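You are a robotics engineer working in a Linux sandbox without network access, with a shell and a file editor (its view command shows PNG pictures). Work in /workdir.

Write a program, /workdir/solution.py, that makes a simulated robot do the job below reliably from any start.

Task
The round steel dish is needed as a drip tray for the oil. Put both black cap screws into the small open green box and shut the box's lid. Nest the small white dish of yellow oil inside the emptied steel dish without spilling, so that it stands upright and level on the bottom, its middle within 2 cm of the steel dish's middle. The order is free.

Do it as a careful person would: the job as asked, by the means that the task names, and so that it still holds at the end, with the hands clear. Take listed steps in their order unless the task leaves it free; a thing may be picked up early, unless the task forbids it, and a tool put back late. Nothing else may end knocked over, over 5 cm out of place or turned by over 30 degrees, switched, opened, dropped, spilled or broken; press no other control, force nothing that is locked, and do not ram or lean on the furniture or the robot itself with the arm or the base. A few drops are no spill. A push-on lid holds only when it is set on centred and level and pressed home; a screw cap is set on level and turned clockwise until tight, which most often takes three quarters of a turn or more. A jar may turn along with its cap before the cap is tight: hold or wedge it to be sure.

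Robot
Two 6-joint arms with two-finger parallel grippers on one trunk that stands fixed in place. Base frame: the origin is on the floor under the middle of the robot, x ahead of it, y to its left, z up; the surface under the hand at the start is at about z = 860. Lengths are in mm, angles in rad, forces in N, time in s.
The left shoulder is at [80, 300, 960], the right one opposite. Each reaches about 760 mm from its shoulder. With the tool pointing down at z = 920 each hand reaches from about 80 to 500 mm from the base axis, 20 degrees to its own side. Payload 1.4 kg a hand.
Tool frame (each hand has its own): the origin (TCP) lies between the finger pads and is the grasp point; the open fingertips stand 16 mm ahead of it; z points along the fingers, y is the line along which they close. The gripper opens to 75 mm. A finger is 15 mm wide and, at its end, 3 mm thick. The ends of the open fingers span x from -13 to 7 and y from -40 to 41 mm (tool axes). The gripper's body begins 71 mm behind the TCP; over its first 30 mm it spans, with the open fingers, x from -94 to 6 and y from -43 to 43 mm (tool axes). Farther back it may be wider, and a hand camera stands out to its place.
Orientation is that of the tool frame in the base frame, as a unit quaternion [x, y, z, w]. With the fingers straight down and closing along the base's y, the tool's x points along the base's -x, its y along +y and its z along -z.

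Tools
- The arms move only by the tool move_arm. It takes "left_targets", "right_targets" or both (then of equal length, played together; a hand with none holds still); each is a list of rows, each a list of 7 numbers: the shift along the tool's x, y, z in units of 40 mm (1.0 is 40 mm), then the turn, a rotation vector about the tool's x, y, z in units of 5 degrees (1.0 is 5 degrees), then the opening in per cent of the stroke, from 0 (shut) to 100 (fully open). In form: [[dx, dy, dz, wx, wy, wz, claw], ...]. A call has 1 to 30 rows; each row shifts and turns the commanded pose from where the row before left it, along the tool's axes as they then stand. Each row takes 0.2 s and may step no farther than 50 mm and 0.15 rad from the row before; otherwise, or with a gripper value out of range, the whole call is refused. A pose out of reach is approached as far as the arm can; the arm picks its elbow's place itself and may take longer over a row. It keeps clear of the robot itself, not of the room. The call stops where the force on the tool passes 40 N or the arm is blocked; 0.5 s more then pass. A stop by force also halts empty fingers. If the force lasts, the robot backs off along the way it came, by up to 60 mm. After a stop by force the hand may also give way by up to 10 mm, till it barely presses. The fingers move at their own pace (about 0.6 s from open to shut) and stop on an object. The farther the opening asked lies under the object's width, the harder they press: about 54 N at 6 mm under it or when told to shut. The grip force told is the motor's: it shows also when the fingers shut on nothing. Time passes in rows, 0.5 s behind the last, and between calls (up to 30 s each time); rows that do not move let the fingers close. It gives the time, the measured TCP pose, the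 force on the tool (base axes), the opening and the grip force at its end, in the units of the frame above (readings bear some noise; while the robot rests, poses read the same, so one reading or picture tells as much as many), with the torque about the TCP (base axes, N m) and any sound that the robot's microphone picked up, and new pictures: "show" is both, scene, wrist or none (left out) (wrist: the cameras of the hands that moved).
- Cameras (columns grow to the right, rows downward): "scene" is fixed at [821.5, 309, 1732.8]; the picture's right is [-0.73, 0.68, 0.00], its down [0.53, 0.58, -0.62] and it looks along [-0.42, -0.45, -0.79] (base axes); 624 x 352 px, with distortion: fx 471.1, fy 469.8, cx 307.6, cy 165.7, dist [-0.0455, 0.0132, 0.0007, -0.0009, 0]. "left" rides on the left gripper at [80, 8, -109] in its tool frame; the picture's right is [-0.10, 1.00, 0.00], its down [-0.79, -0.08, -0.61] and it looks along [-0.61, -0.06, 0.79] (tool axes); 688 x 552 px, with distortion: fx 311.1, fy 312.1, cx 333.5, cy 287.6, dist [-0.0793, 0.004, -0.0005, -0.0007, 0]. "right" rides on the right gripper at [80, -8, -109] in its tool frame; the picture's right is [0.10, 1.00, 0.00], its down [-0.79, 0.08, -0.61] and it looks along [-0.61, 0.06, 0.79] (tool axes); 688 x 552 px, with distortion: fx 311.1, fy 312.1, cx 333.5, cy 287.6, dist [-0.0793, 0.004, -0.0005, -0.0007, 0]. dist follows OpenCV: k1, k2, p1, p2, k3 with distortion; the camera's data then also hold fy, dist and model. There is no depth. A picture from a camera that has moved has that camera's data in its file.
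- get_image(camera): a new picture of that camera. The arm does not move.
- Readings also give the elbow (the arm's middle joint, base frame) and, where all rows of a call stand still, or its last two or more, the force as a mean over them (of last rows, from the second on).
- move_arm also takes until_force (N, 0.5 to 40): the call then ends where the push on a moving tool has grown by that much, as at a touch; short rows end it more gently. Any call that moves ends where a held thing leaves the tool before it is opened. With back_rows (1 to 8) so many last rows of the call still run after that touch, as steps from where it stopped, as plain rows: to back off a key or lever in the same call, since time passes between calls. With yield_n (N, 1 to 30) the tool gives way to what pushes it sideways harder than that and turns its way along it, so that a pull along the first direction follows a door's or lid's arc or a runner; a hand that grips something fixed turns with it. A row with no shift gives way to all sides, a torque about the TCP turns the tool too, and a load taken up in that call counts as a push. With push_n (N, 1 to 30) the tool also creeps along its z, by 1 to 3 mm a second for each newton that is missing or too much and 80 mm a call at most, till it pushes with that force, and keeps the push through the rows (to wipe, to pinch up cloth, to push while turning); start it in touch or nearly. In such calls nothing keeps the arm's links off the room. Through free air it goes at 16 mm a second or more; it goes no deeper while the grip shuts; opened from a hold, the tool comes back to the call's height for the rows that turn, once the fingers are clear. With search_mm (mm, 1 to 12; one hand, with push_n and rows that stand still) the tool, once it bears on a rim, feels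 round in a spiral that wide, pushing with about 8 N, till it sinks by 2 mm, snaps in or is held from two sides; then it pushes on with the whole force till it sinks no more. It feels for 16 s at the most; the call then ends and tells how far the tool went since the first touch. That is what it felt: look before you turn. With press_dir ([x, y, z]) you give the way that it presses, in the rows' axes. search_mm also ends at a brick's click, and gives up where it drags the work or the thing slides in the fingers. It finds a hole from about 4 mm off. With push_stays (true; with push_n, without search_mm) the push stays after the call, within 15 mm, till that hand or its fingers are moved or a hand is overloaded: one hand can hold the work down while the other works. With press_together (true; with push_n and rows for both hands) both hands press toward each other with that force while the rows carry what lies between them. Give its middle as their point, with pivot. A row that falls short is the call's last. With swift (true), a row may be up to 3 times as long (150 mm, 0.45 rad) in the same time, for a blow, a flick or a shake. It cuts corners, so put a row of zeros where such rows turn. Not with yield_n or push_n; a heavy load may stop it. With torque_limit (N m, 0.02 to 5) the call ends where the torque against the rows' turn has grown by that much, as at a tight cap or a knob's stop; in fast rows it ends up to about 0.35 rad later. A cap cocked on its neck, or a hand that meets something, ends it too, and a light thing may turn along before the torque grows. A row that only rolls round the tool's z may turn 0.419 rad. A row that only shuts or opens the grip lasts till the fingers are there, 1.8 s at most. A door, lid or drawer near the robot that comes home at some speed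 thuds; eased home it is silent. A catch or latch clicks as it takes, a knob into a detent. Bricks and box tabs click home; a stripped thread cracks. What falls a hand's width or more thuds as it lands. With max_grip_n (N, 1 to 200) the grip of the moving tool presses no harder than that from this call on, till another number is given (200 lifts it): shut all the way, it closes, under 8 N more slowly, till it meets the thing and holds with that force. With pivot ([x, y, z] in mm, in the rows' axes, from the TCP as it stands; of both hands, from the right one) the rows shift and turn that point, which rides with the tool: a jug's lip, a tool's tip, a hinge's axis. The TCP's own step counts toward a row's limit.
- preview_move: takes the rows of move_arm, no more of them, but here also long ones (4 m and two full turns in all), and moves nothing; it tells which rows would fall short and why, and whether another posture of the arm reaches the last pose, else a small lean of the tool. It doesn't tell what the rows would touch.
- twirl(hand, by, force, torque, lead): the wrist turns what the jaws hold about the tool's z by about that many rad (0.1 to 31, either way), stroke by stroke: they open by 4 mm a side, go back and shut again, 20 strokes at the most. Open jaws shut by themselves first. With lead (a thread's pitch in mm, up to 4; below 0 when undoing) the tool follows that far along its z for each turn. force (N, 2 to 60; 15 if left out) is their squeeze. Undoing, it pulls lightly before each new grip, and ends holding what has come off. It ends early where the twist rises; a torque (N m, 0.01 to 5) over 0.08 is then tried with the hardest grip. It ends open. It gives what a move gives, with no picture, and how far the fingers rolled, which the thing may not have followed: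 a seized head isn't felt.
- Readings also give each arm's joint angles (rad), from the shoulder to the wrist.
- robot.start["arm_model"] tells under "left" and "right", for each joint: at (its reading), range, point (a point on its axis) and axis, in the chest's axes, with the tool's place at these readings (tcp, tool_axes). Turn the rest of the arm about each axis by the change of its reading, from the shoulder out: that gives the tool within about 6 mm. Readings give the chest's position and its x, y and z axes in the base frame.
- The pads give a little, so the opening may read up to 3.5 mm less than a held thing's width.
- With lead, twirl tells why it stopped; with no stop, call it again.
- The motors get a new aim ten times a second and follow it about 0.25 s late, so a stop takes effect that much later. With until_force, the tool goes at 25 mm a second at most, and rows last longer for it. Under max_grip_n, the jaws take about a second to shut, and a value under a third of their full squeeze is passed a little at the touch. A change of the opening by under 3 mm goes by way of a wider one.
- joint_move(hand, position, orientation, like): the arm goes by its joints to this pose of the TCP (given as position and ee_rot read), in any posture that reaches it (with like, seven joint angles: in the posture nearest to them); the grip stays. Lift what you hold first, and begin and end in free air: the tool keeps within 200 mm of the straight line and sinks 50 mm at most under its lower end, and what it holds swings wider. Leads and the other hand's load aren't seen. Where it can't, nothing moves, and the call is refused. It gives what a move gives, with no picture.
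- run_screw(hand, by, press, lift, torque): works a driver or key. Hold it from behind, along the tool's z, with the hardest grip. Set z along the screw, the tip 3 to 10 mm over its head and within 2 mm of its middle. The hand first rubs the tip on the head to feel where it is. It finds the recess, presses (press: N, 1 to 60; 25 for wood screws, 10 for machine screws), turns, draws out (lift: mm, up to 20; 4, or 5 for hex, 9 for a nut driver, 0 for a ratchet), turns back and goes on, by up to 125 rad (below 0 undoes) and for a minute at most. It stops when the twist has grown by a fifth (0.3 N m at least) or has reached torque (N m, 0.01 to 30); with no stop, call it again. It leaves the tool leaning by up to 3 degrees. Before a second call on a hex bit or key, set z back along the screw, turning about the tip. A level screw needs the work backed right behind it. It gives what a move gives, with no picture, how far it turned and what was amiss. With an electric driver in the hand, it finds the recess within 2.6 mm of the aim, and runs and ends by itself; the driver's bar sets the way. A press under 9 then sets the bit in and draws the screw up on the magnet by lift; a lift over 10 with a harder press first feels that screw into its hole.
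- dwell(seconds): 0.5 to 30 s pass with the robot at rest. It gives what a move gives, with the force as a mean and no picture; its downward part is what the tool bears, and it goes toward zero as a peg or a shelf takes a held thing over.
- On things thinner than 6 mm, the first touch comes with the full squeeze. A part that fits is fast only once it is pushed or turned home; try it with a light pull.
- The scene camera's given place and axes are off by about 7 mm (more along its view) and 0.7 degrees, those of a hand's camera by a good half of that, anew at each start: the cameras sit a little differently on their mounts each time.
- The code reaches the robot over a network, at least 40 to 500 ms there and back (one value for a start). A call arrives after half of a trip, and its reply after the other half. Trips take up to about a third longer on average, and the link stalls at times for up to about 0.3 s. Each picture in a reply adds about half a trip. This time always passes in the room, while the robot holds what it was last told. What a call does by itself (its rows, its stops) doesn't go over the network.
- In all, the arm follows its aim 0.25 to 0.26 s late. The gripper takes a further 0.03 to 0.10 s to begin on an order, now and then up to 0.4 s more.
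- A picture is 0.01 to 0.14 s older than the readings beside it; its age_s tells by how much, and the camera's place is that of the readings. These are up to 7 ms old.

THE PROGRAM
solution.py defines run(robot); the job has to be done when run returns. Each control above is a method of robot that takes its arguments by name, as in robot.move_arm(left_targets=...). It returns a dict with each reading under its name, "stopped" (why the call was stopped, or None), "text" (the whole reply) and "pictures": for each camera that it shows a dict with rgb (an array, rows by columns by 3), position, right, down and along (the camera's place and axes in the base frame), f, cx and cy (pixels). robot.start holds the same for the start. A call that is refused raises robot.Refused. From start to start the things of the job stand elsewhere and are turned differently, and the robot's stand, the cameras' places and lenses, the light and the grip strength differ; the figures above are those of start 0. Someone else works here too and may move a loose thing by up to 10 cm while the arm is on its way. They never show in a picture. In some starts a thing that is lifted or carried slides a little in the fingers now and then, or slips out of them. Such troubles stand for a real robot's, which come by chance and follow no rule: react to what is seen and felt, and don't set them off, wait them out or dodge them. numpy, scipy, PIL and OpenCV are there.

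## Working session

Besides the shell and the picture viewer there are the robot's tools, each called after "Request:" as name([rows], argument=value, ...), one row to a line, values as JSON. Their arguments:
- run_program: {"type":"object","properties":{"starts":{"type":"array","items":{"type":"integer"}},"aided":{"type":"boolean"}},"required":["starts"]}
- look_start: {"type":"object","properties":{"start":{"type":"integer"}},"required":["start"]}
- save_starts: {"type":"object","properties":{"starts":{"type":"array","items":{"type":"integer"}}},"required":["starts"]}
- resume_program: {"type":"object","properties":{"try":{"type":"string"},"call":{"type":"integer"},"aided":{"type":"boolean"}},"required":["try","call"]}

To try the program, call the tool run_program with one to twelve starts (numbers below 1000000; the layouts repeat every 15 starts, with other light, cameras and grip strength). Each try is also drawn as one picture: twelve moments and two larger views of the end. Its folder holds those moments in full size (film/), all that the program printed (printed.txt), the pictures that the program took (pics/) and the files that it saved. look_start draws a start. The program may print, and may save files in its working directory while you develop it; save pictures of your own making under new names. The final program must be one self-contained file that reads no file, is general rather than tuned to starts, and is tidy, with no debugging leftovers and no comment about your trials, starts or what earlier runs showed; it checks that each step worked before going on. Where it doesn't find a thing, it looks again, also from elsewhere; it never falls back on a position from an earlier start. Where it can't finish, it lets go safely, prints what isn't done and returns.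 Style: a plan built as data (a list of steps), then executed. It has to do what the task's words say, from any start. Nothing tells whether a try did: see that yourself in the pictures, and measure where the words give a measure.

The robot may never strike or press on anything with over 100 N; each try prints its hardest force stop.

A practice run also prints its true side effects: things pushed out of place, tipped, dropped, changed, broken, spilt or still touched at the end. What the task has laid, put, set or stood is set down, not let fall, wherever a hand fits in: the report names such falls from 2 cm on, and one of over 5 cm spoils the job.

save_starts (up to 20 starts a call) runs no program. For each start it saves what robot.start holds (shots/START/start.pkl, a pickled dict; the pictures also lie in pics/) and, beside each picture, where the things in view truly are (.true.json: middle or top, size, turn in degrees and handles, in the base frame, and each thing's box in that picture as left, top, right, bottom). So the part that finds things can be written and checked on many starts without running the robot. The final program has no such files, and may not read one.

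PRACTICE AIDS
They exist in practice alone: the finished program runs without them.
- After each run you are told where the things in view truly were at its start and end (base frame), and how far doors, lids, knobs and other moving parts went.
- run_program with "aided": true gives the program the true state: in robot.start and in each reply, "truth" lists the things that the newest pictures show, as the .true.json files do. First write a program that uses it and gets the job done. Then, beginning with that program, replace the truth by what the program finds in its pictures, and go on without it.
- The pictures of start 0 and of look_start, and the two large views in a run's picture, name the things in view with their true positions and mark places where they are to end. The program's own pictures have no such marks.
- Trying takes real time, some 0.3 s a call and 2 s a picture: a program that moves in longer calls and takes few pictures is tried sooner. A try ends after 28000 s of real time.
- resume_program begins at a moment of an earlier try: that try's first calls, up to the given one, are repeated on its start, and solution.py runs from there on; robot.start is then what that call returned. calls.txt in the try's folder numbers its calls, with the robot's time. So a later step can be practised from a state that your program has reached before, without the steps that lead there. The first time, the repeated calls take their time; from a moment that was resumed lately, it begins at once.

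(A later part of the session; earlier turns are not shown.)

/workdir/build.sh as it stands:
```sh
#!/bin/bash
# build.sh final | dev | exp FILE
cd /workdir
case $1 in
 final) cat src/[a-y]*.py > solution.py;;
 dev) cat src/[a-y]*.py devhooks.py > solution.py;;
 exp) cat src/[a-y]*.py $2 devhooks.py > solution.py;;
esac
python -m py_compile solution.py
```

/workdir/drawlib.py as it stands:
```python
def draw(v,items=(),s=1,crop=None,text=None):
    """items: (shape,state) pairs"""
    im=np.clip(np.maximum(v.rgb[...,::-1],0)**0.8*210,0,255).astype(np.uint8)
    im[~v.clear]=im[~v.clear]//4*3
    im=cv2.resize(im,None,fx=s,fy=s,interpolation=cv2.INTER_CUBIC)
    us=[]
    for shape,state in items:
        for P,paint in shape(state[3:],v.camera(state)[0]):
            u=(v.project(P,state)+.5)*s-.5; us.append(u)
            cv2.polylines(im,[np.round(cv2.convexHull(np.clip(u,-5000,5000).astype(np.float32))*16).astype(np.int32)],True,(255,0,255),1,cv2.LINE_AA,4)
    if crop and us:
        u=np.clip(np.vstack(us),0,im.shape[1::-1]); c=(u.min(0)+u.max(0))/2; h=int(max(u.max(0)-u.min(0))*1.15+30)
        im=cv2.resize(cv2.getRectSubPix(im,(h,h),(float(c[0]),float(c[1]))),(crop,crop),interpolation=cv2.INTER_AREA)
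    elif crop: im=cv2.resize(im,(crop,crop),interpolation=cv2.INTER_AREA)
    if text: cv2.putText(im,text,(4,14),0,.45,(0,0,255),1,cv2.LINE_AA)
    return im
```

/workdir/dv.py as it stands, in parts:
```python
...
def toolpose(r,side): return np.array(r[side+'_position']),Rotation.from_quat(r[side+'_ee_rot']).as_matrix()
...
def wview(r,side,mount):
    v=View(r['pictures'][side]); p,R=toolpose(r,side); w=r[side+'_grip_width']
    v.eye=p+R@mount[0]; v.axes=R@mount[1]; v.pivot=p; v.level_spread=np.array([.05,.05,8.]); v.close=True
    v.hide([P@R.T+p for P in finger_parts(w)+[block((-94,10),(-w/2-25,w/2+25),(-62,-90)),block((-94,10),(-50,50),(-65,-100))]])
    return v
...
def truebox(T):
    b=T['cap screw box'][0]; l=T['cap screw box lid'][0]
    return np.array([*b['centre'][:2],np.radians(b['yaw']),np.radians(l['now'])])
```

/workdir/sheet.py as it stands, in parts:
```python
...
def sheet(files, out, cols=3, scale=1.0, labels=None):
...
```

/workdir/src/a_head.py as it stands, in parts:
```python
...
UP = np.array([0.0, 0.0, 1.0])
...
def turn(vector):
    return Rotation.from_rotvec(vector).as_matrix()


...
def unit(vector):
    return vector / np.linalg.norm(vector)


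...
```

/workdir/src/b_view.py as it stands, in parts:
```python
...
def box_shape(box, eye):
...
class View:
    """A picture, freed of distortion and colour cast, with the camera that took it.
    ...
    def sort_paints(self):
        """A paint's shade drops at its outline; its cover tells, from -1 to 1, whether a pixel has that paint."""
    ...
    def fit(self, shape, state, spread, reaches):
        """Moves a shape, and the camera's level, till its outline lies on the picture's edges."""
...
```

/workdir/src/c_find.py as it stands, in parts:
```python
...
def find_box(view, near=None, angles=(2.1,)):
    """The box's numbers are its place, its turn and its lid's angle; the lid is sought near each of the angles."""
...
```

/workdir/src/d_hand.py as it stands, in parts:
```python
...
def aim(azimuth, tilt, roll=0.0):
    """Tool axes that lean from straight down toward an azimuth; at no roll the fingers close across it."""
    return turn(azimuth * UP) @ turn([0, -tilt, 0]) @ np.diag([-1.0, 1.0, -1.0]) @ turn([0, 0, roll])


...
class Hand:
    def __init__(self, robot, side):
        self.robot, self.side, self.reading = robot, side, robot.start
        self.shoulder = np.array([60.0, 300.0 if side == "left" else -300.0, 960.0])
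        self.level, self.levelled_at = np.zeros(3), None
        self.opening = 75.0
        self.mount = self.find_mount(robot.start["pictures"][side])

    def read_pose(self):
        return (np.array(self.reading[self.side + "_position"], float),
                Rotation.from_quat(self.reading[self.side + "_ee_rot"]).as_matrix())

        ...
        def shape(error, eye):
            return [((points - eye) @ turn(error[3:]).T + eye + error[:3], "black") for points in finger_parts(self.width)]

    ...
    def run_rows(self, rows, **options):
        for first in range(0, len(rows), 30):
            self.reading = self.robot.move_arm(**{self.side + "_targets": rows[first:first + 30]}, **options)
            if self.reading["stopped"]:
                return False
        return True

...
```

View /workdir/pics/a.png

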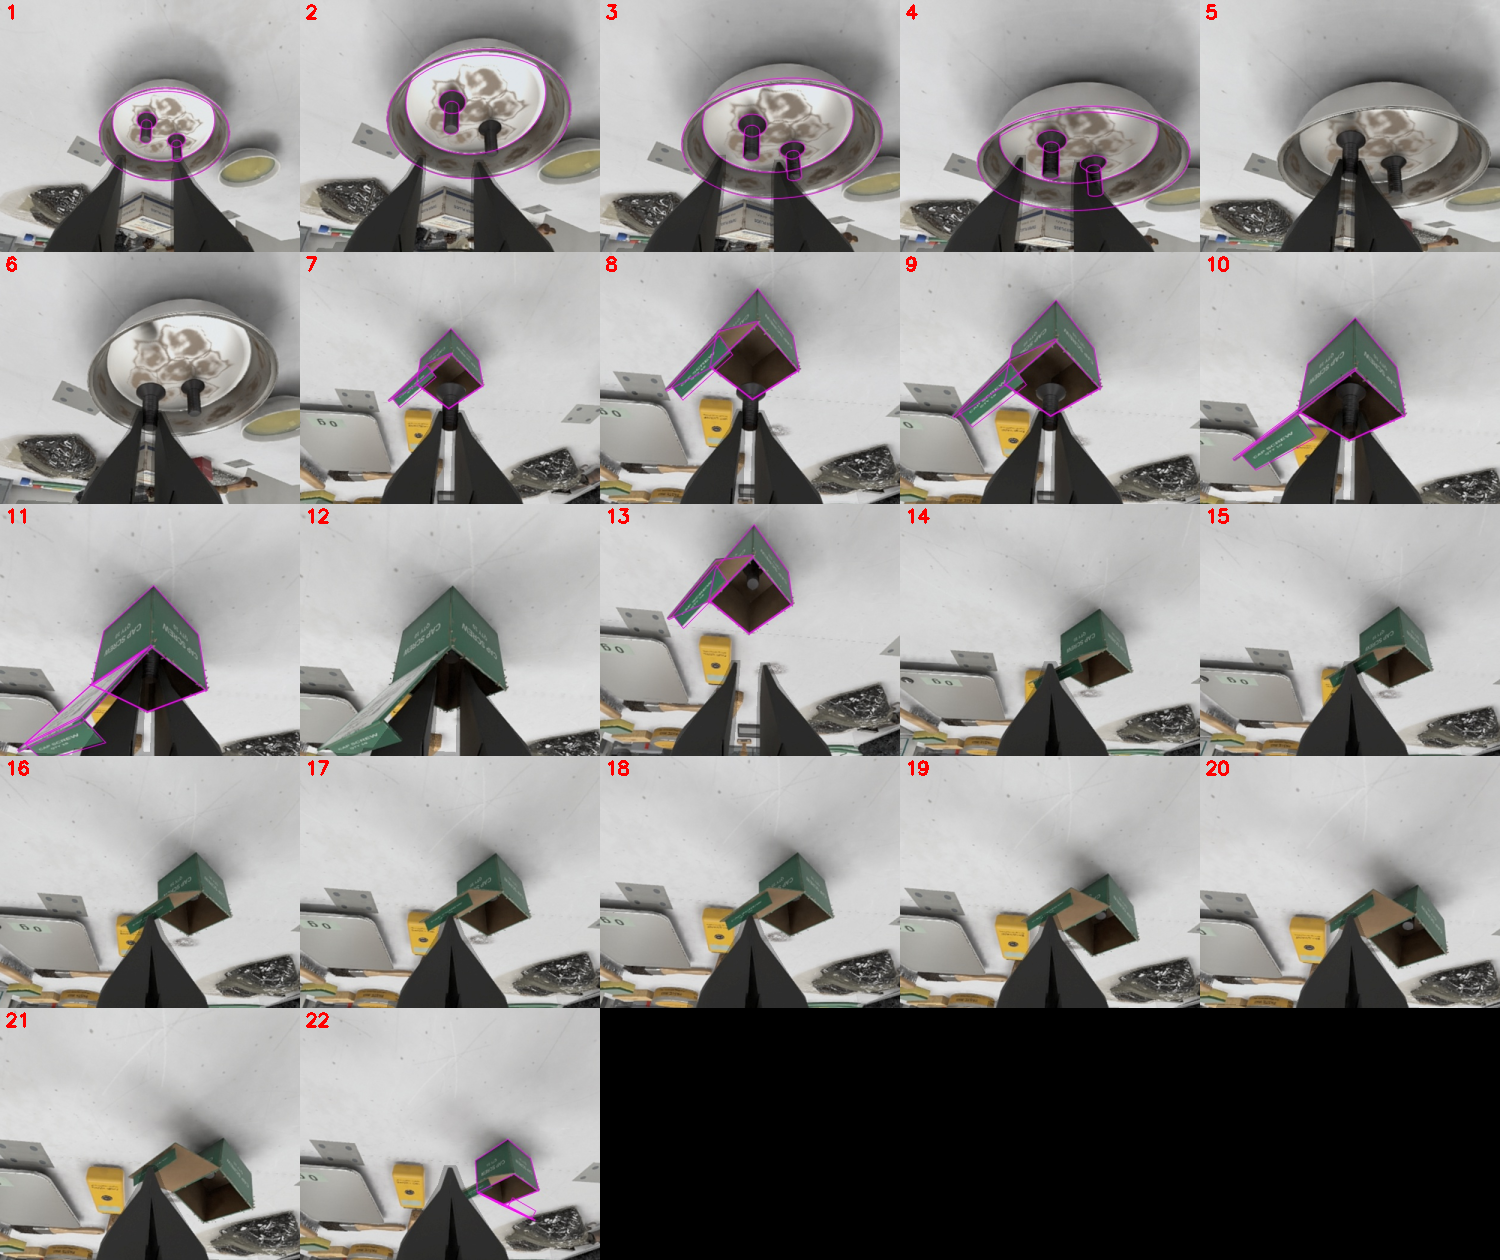

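```bash
cd /workdir; cat > e2.py <<'E'
def run(robot):
    import pickle
    h = Hand(robot, 'right'); L = []
    p, R = h.read_pose()
    def step(dp, dw=(0, 0, 0), n=1, tag=''):
        nonlocal p, R
        rows = []
        for k in range(n):
            rows.append([*(R.T @ np.array(dp) / n / 40).tolist(), *(np.degrees(dw) / n / 5).tolist(), 100.]); R = R @ turn(np.array(dw) / n)
        p = p + dp
        h.run_rows(rows); L.append((tag, p, R, {k: v for k, v in h.reading.items() if k not in ('pictures', 'truth')}))
    step([0, 0, 150], n=4)
    step([150, 0, 0], Rotation.from_matrix(R.T @ aim(0, .6)).as_rotvec(), n=6)
    for ax in (2, 0, 1):
        e = np.eye(3)[ax]
        for s in (-1, 1):
            for k in range(12): step(s * 2.5 * e, tag=f'{ax}{s:+d}')
    for s in (-1, 1, -1, 1):
        for k in range(3): step([0, 0, s * 10], n=1, tag='big fast')
    for s in (-1, 1, -1, 1):
        for k in range(3): step([0, 0, s * 10], n=5, tag='big slow')
    for s in (-1, 1):
        for k in range(6): step([0, 0, 0], [0, s * .015, 0], tag='pitch')
    for k in range(4): step([0, 0, 0], n=5, tag='rest')
    pickle.dump(L, open('steps.pkl', 'wb'))
E
./build.sh exp e2.py
```

```text
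(no output)
```

Request:
run_program(starts=[0])

```text
start 0: the program ran to its end; ended at 129 s after 114 calls; force stops 0; side effects: none; picture: runs/006_start0/film.png
truly, at the start (base frame, mm): cap screw middle [530.0, 25.0, 890.0], turned -90.0 degrees; cap screw box top [562.0, -306.0, 862.0], turned -41.0 degrees; cap screw middle [530.0, -25.0, 890.0], turned -90.0 degrees; cap screw box lid middle [534.0, -339.0, 941.0], turned to 120.0 degrees (shut 0.0, open 150.0); dish of linseed oil middle [500.0, 144.0, 875.0], turned -85.0 degrees; parts dish top [530.0, 0.0, 874.0], turned -90.0 degrees; cap screw box middle [562.0, -306.0, 887.0], turned -41.0 degrees; button middle [706.0, -350.0, 884.0], slid to -0.0 (shut 0.0, open 2.0); lock washer box lid middle [703.0, 249.0, 903.0], turned to -0.0 degrees (shut 0.0, open 150.0); lock washer box middle [705.0, 249.0, 881.0], turned -100.0 degrees; wood moisture meter middle [725.0, -350.0, 872.0], turned -90.0 degrees; steel parts dish middle [530.0, 0.0, 881.0], turned -90.0 degrees; taper plug box middle [743.0, 144.0, 887.0], turned -91.0 degrees; taper plug box lid middle [745.0, 144.0, 914.0], turned to -0.0 degrees (shut 0.0, open 150.0); parts scale tare button middle [689.0, -565.0, 879.0], slid to -0.0 (shut 0.0, open 2.0); parts scale middle [775.0, -510.0, 869.0], turned -90.0 degrees
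truly, at the end (base frame, mm): cap screw middle [530.0, 25.0, 890.0], turned -90.0 degrees; cap screw box top [562.0, -306.0, 862.0], turned -41.0 degrees; cap screw middle [530.0, -25.0, 890.0], turned -90.0 degrees; cap screw box lid middle [534.0, -339.0, 941.0], turned to 120.0 degrees (shut 0.0, open 150.0); dish of linseed oil middle [500.0, 144.0, 875.0], turned -85.0 degrees; parts dish top [530.0, 0.0, 874.0], turned -90.0 degrees; cap screw box middle [562.0, -306.0, 887.0], turned -41.0 degrees; button middle [706.0, -350.0, 884.0], slid to -0.0 (shut 0.0, open 2.0); wood moisture meter middle [725.0, -350.0, 872.0], turned -90.0 degrees; lock washer box lid middle [703.0, 249.0, 903.0], turned to -0.0 degrees (shut 0.0, open 150.0); lock washer box middle [705.0, 249.0, 881.0], turned -100.0 degrees; parts scale tare button middle [689.0, -565.0, 879.0], slid to -0.0 (shut 0.0, open 2.0); steel parts dish middle [530.0, 0.0, 881.0], turned -90.0 degrees; parts scale middle [775.0, -510.0, 869.0], turned -90.0 degrees; sanding block middle [880.0, -335.0, 875.0], turned -10.0 degrees; taper plug box middle [743.0, 144.0, 887.0], turned -91.0 degrees
truly, parts that move: cap screw box lid turns from 0 (shut) to 150 (open) degrees: 120 at the start, 120 to 120 on the way, 120 at the end; button slides from 0 (shut) to 2 (open) mm: -0 at the start, -0 to -0 on the way, -0 at the end; lock washer box lid turns from 0 (shut) to 150 (open) degrees: -0 at the start, -0 to -0 on the way, -0 at the end; taper plug box lid turns from 0 (shut) to 150 (open) degrees: -0 at the start, -0 to -0 on the way, -0 at the end; parts scale tare button slides from 0 (shut) to 2 (open) mm: -0 at the start, -0 to -0 on the way, -0 at the end
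```

```bash
cd /workdir; cat > t11.py <<'E'
from dv import *
import matplotlib; matplotlib.use('Agg'); import matplotlib.pyplot as plt
L=pickle.load(open(glob.glob('runs/006*/steps.pkl')[0],'rb'))
def ik(p,R):
    W=p-R@[44.4,0,166]-[60,-300,960]; e=unit(W*[1,1,0]); n=np.cross(UP,e); u=unit(R[:,2]-n*(R[:,2]@n)); J=W-74.1*u-20*e
    c=(J@J-264**2-252.2**2)/(2*264*252.2); b=np.arccos(c); fore=np.arctan2(J[2],J@e)-np.arctan2(264*np.sin(b),252.2+264*c)
    return np.array([np.arctan2(e[1],e[0]),fore+b,b,fore-np.arctan2(u[2],u@e),np.arcsin(R[:,2]@n)])
C=np.array([ik(p,R) for _,p,R,r in L]); M=np.array([ik(*toolpose(r,'right')) for _,p,R,r in L])
P=np.array([p for _,p,R,r in L]); Q=np.array([toolpose(r,'right')[0] for _,p,R,r in L])
f,ax=plt.subplots(8,1,figsize=(15,13),sharex=True)
for k,n in enumerate(['base','shoulder','elbow','pitch','side']):
    ax[k].plot(1000*C[1:,k],'.-'); ax[k].plot(1000*M[1:,k],'.-'); ax[k].set_ylabel(n); ax[k].grid()
for k in range(3): ax[5+k].plot(P[1:,k],'.-'); ax[5+k].plot(Q[1:,k],'.-'); ax[5+k].grid()
plt.tight_layout(); plt.savefig('pics/a.png',dpi=100)
E
python t11.py
```

```text
Traceback (most recent call last):
  File "/workdir/t11.py", line 2, in <module>
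    import matplotlib; matplotlib.use('Agg'); import matplotlib.pyplot as plt
    ^^^^^^^^^^^^^^^^^
ModuleNotFoundError: No module named 'matplotlib'
```

```bash
cd /workdir; cat > plot.py <<'E'
import numpy as np,cv2
def plot(panels,out='/workdir/pics/a.png',W=1500,H=170):
    im=np.full((H*len(panels),W,3),255,np.uint8)
    for k,(name,ys) in enumerate(panels):
        lo=min(y.min() for y in ys); hi=max(y.max() for y in ys)+1e-9
        for y,c in zip(ys,[(200,0,0),(0,0,220),(0,150,0)]):
            u=np.c_[60+np.arange(len(y))*(W-70)/len(y),H*k+H-10-(y-lo)/(hi-lo)*(H-20)].astype(np.int32)
            cv2.polylines(im,[u],False,c,1,cv2.LINE_AA)
            for q in u: cv2.circle(im,tuple(q.tolist()),2,c,-1)
        for t,y in((name,H//2),('%.1f'%hi,15),('%.1f'%lo,H-6)): cv2.putText(im,t,(2,H*k+y),0,.4,(0,0,0))
        cv2.line(im,(0,H*k),(W,H*k),(150,150,150))
    cv2.imwrite(out,im)
E
sed -i '/matplotlib/d; /^f,ax/,$d' t11.py; cat >> t11.py <<'E'
from plot import plot
plot([(n,[1000*C[1:,k],1000*M[1:,k]]) for k,n in enumerate(['base','shoulder','elbow','pitch','side'])]+[('xyz'[k],[P[1:,k],Q[1:,k]]) for k in range(3)])
E
python t11.py
```

```text
(no output)
```

View /workdir/pics/a.png

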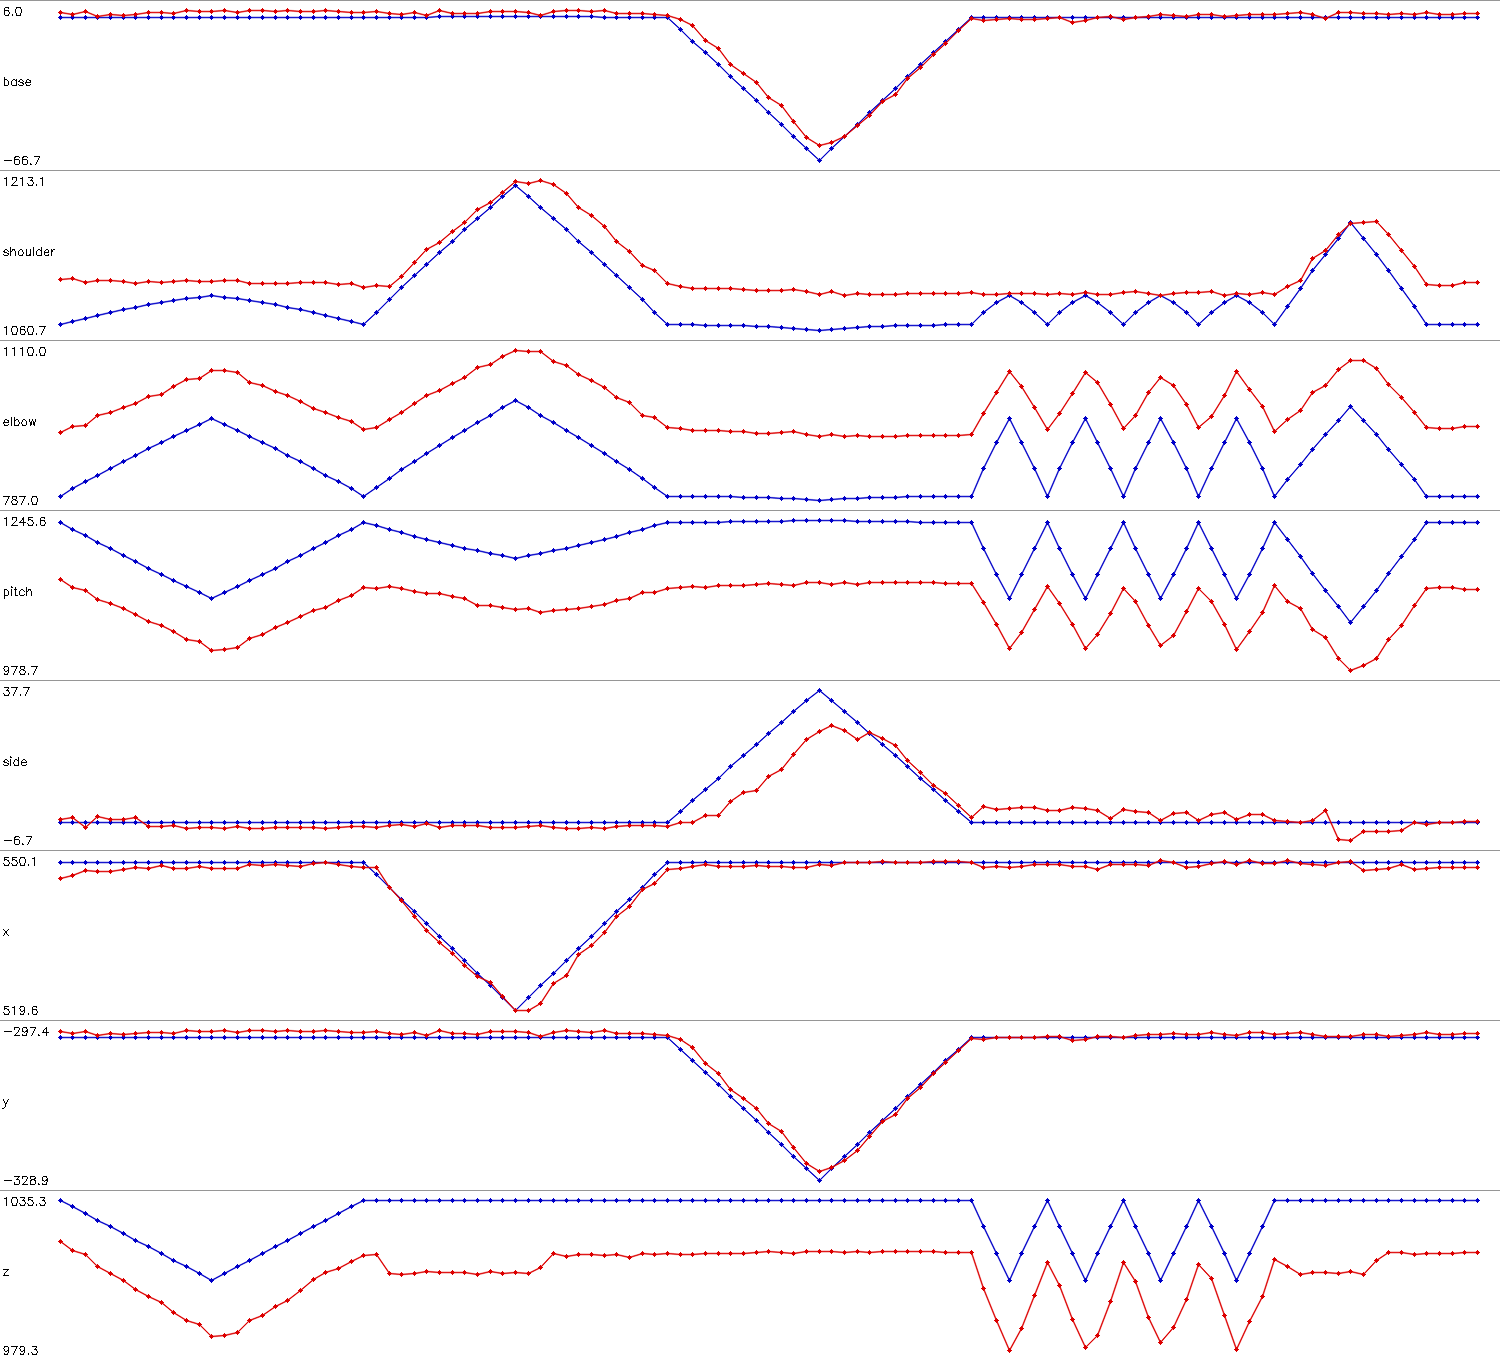

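```bash
cd /workdir; cat > t12.py <<'E'
from dv import *
from plot import plot
from scipy.optimize import least_squares
L=pickle.load(open(glob.glob('runs/006*/steps.pkl')[0],'rb'))[1:]
def ik(p,R):
    W=p-R@[44.4,0,166]-[60,-300,960]; e=unit(W*[1,1,0]); n=np.cross(UP,e); u=unit(R[:,2]-n*(R[:,2]@n)); J=W-74.1*u-20*e
    c=(J@J-264**2-252.2**2)/(2*264*252.2); b=np.arccos(c); fore=np.arctan2(J[2],J@e)-np.arctan2(264*np.sin(b),252.2+264*c)
    a=np.cross(u,n)
    return np.array([np.arctan2(e[1],e[0]),fore+b,b,fore-np.arctan2(u[2],u@e),np.arcsin(R[:,2]@n),np.arctan2(R[:,1]@a,-R[:,0]@a)])
def jac(p,R):
    q=ik(p,R); return np.linalg.inv(np.array([(ik(p+d[:3],turn(d[3:])@R)-q)/1e-4 for d in np.eye(6)*1e-4]).T)
M=np.array([ik(*toolpose(r,'right')) for _,p,R,r in L])
T=np.array([jac(*toolpose(r,'right')).T@np.r_[np.array(r['right_ft_force'])/1000,r['right_ft_torque']] for _,p,R,r in L])
def C(x): return np.array([ik(p+[x[0],0,x[1]],turn([0,x[2],0])@R) for _,p,R,r in L])
def res(x):
    E=C(x)-M; out=[]
    for k in (1,2,3):
        A=np.c_[T[:,k],np.ones(len(T))]; out.append(E[:,k]-A@np.linalg.lstsq(A,E[:,k],rcond=None)[0])
    return np.concatenate(out)*1000
x=least_squares(res,[0,-20,0],x_scale=[1,1,.01]).x; print(x)
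E=C(x)-M; P=[]
for k,n in enumerate(['base','shoulder','elbow','pitch','side','roll']):
    A=np.c_[T[:,k],np.ones(len(T))]; c=np.linalg.lstsq(A,E[:,k],rcond=None)[0]; print(n,1/c[0],c[1]*1000,np.std(E[:,k]-A@c)*1000,T[:,k].min(),T[:,k].max())
    P.append((n,[1000*E[:,k],1000*A@c]))
plot(P)
for r in L[:3]: print(r[3]['right_joint angles'],ik(*toolpose(r[3],'right')).round(3).tolist())
E
python t12.py
```

```text
[ 27.99 -22.09  -0.12]
base -316.498310012639 -1.9757171825139568 2.0327188811751684 -0.806948377529798 0.7524787457947956
shoulder 288.08517351439747 -6.24834839142014 7.948678713722891 -1.886338495618815 1.5108666381993126
elbow -266.0669553124185 45.12764696630483 5.726936294300199 -3.043913638125021 3.419329772236056
pitch 202.62704924210453 -171.63311020321402 5.069717260384038 -2.3734136037759455 2.829844189118331
side 61.763457383785365 1.7387446190871105 4.8725461060968405 -0.23490374358285623 0.22859401223439887
roll -25.451647599635603 -0.48613451366785376 2.8454971369064053 -0.13874315165831175 0.13487181463766024
[0.005, 0.457, 0.0, 1.176, 0.899, 1.573, 0.005] [0.005, 1.112, 0.933, 1.139, -0.001, 0.004]
[0.003, 0.457, 0.0, 1.187, 0.887, 1.573, 0.003] [0.004, 1.113, 0.946, 1.126, -0.0, 0.004]
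[0.005, 0.457, 0.0, 1.194, 0.878, 1.573, 0.003] [0.005, 1.109, 0.948, 1.12, -0.003, 0.004]
```

View /workdir/pics/a.png

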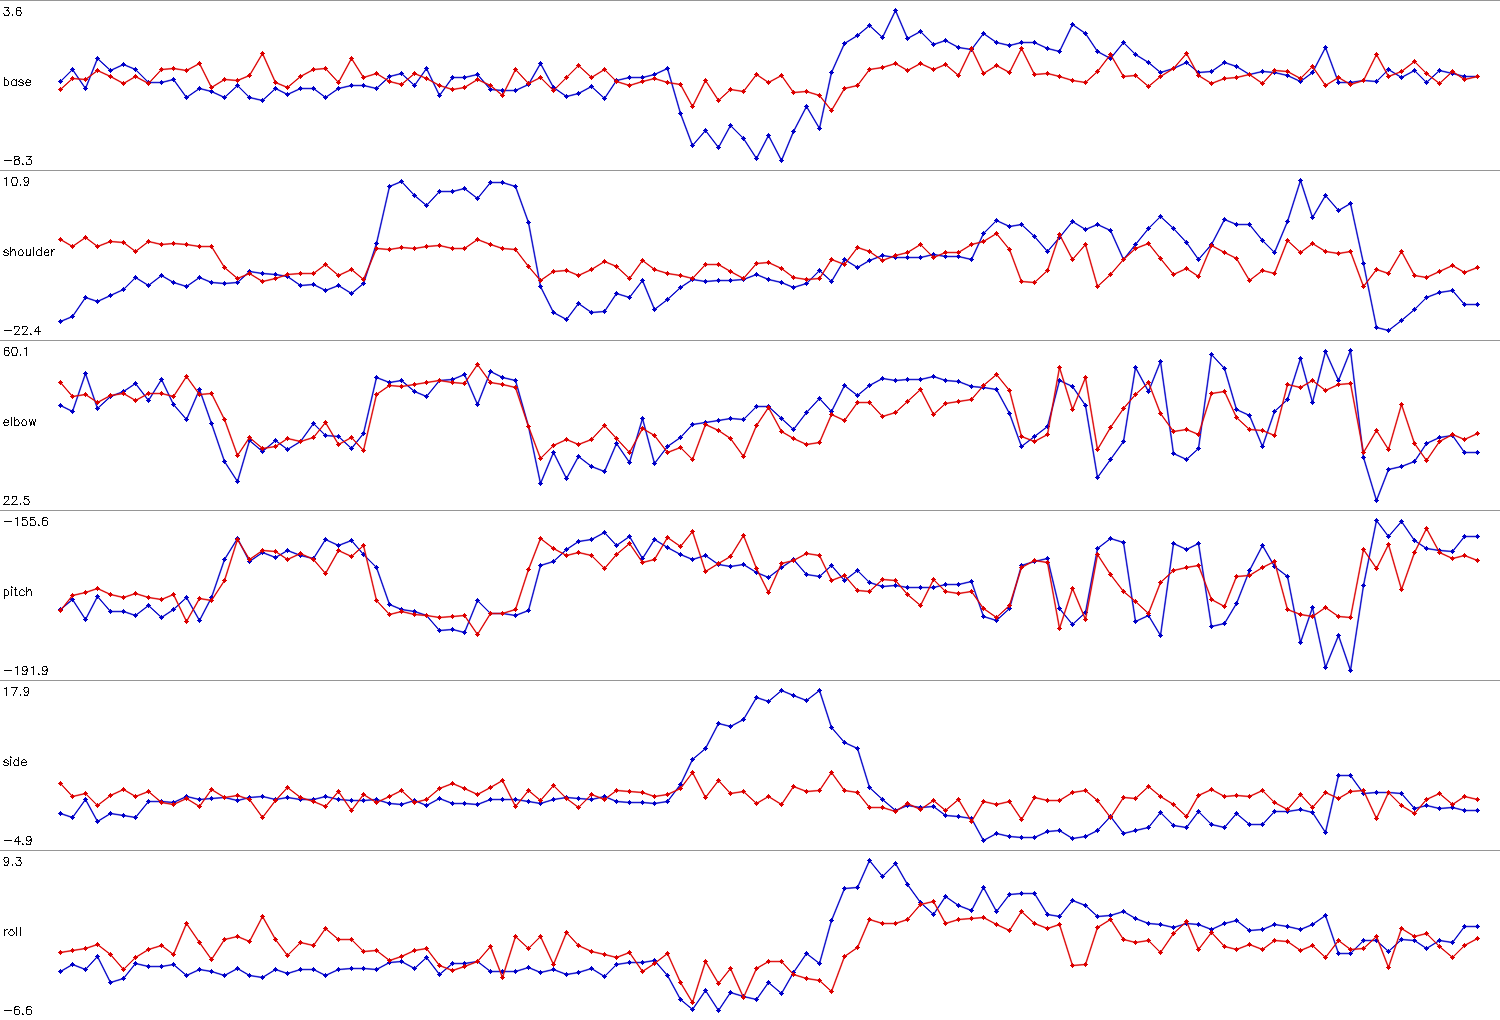

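```bash
cd /workdir; cat >> dv.py <<'E'
def loadv(run,n):
    d=pickle.load(open(glob.glob(f'/workdir/runs/{run}')[-1]+f'/v{n:02d}.pkl','rb')); v=View.__new__(View); v.__dict__.update(d)
    v.rgb=d['rgb'].astype(np.float32); v.clear=np.unpackbits(d['clear'])[:v.rgb[...,0].size].reshape(v.rgb.shape[:2])>0; v.sort_paints(); return v
E
cat > t13.py <<'E'
from dv import *
import dv
D=pickle.load(open('fits.pkl','rb'))
names=['BOX_DEPTH','BOX_HEIGHT','BOX_WALL','LID_LENGTH','FLAP_AT','FLAP_DEPTH','FLAP_HALF']; base=[getattr(dv,n) for n in names]
def sh(x,eye):
    for n,q in zip(names,x[4:]): setattr(dv,n,q)
    return box_shape([*x[:3],np.radians(120)],eye)
V=[(wview(r,side,M),truebox(T)) for st,tag,side,r,M,x0,l0,T in D if tag.startswith('box')]+[(v,truebox(v.truth)) for v in [loadv('005*',n) for n in (7,8,9,10,13)]]
R=[];ims=[]
for v,x0 in V:
    for n,q in zip(names,base): setattr(dv,n,q)
    v.level_spread=np.array([.05,.05,8]); f=find_box(v,x0)
    g=v.fit(sh,np.r_[f.state,base],[30,30,.1,.1,1,2,1,3,3,3,3],(6,4,3,2,2,2))
    print('%.2f %.2f'%(f.match,g.match),g.state[7:],np.degrees(g.state[:2]-f.state[:2])); R.append(g.state[7:])
    if g.match>.8: ims.append(draw(v,[(sh,g.state)],3,380))
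print(np.median(R,0))
sheet(ims[:12],'pics/a.png',4)
E
python t13.py
```

```text
0.91 0.94 [28.01 53.74  0.86 55.95 52.68  9.67 25.89] [0.64 0.19]
0.82 0.95 [27.99 53.87  0.98 56.48 51.84  9.43 25.17] [0.17 0.  ]
0.85 0.86 [27.93 53.97  1.29 55.09 52.83 11.   25.01] [0.05 0.55]
0.82 0.85 [28.11 53.85  1.49 55.85 53.38 10.97 25.21] [-0.05  0.5 ]
0.90 0.88 [28.31 54.48  1.28 55.5  54.46 11.   25.02] [0.04 0.53]
0.88 0.92 [28.29 54.05  1.47 55.23 53.06 11.   25.04] [-0.09  0.58]
0.96 0.96 [27.98 54.4   1.19 55.92 53.03 11.79 24.61] [-0.24  0.21]
0.95 0.95 [28.   54.56  1.4  56.08 53.2   9.82 24.62] [-0.18  0.54]
0.99 0.99 [28.14 54.21  1.03 56.   52.6   9.99 25.13] [0.51 0.28]
0.92 0.98 [28.   54.3   1.1  55.59 52.77 10.   25.07] [-0.02  0.11]
0.85 0.86 [27.8  54.09  1.67 55.26 52.86 12.41 25.73] [-0.66  0.76]
0.75 0.82 [28.03 53.58  1.76 55.17 52.46 12.69 26.09] [-1.33  0.42]
0.99 0.99 [28.   54.35  1.25 55.66 52.92 11.52 25.14] [-0.08  0.38]
0.98 0.98 [27.97 54.23  1.18 55.6  52.91 11.69 25.35] [-0.14  0.18]
0.86 0.94 [27.66 54.3   1.28 55.77 52.41  9.35 24.62] [-0.07  0.78]
0.73 0.91 [27.81 54.25  1.59 56.89 52.91  9.17 24.44] [0.55 0.48]
0.97 1.00 [28.   53.2   1.   55.58 52.71 10.11 24.73] [-0.07  0.6 ]
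0.95 0.58 [28.01 54.68  1.   57.58 54.2  12.52 24.37] [0.05 3.5 ]
0.90 0.90 [27.98 54.34  1.19 55.71 51.65 11.41 24.94] [-0.19  0.29]
0.99 0.99 [28.01 54.5   1.36 55.51 52.67 13.1  25.91] [-0.41  0.41]
0.80 0.93 [27.63 53.69  1.11 57.59 51.35  9.16 24.83] [ 0.45 -0.38]
0.75 0.91 [27.78 54.14  1.38 57.66 52.59  9.2  24.59] [0.57 0.01]
0.82 0.93 [28.04 53.73  1.1  58.69 52.47  9.31 25.16] [ 0.2  -0.35]
0.82 0.96 [28.22 54.37  0.99 56.45 53.05 10.22 25.57] [ 0.03 -0.48]
0.80 0.97 [27.75 53.99  1.49 57.24 52.57  9.18 24.53] [0.67 0.03]
[28.   54.21  1.25 55.85 52.77 10.22 25.04]
```

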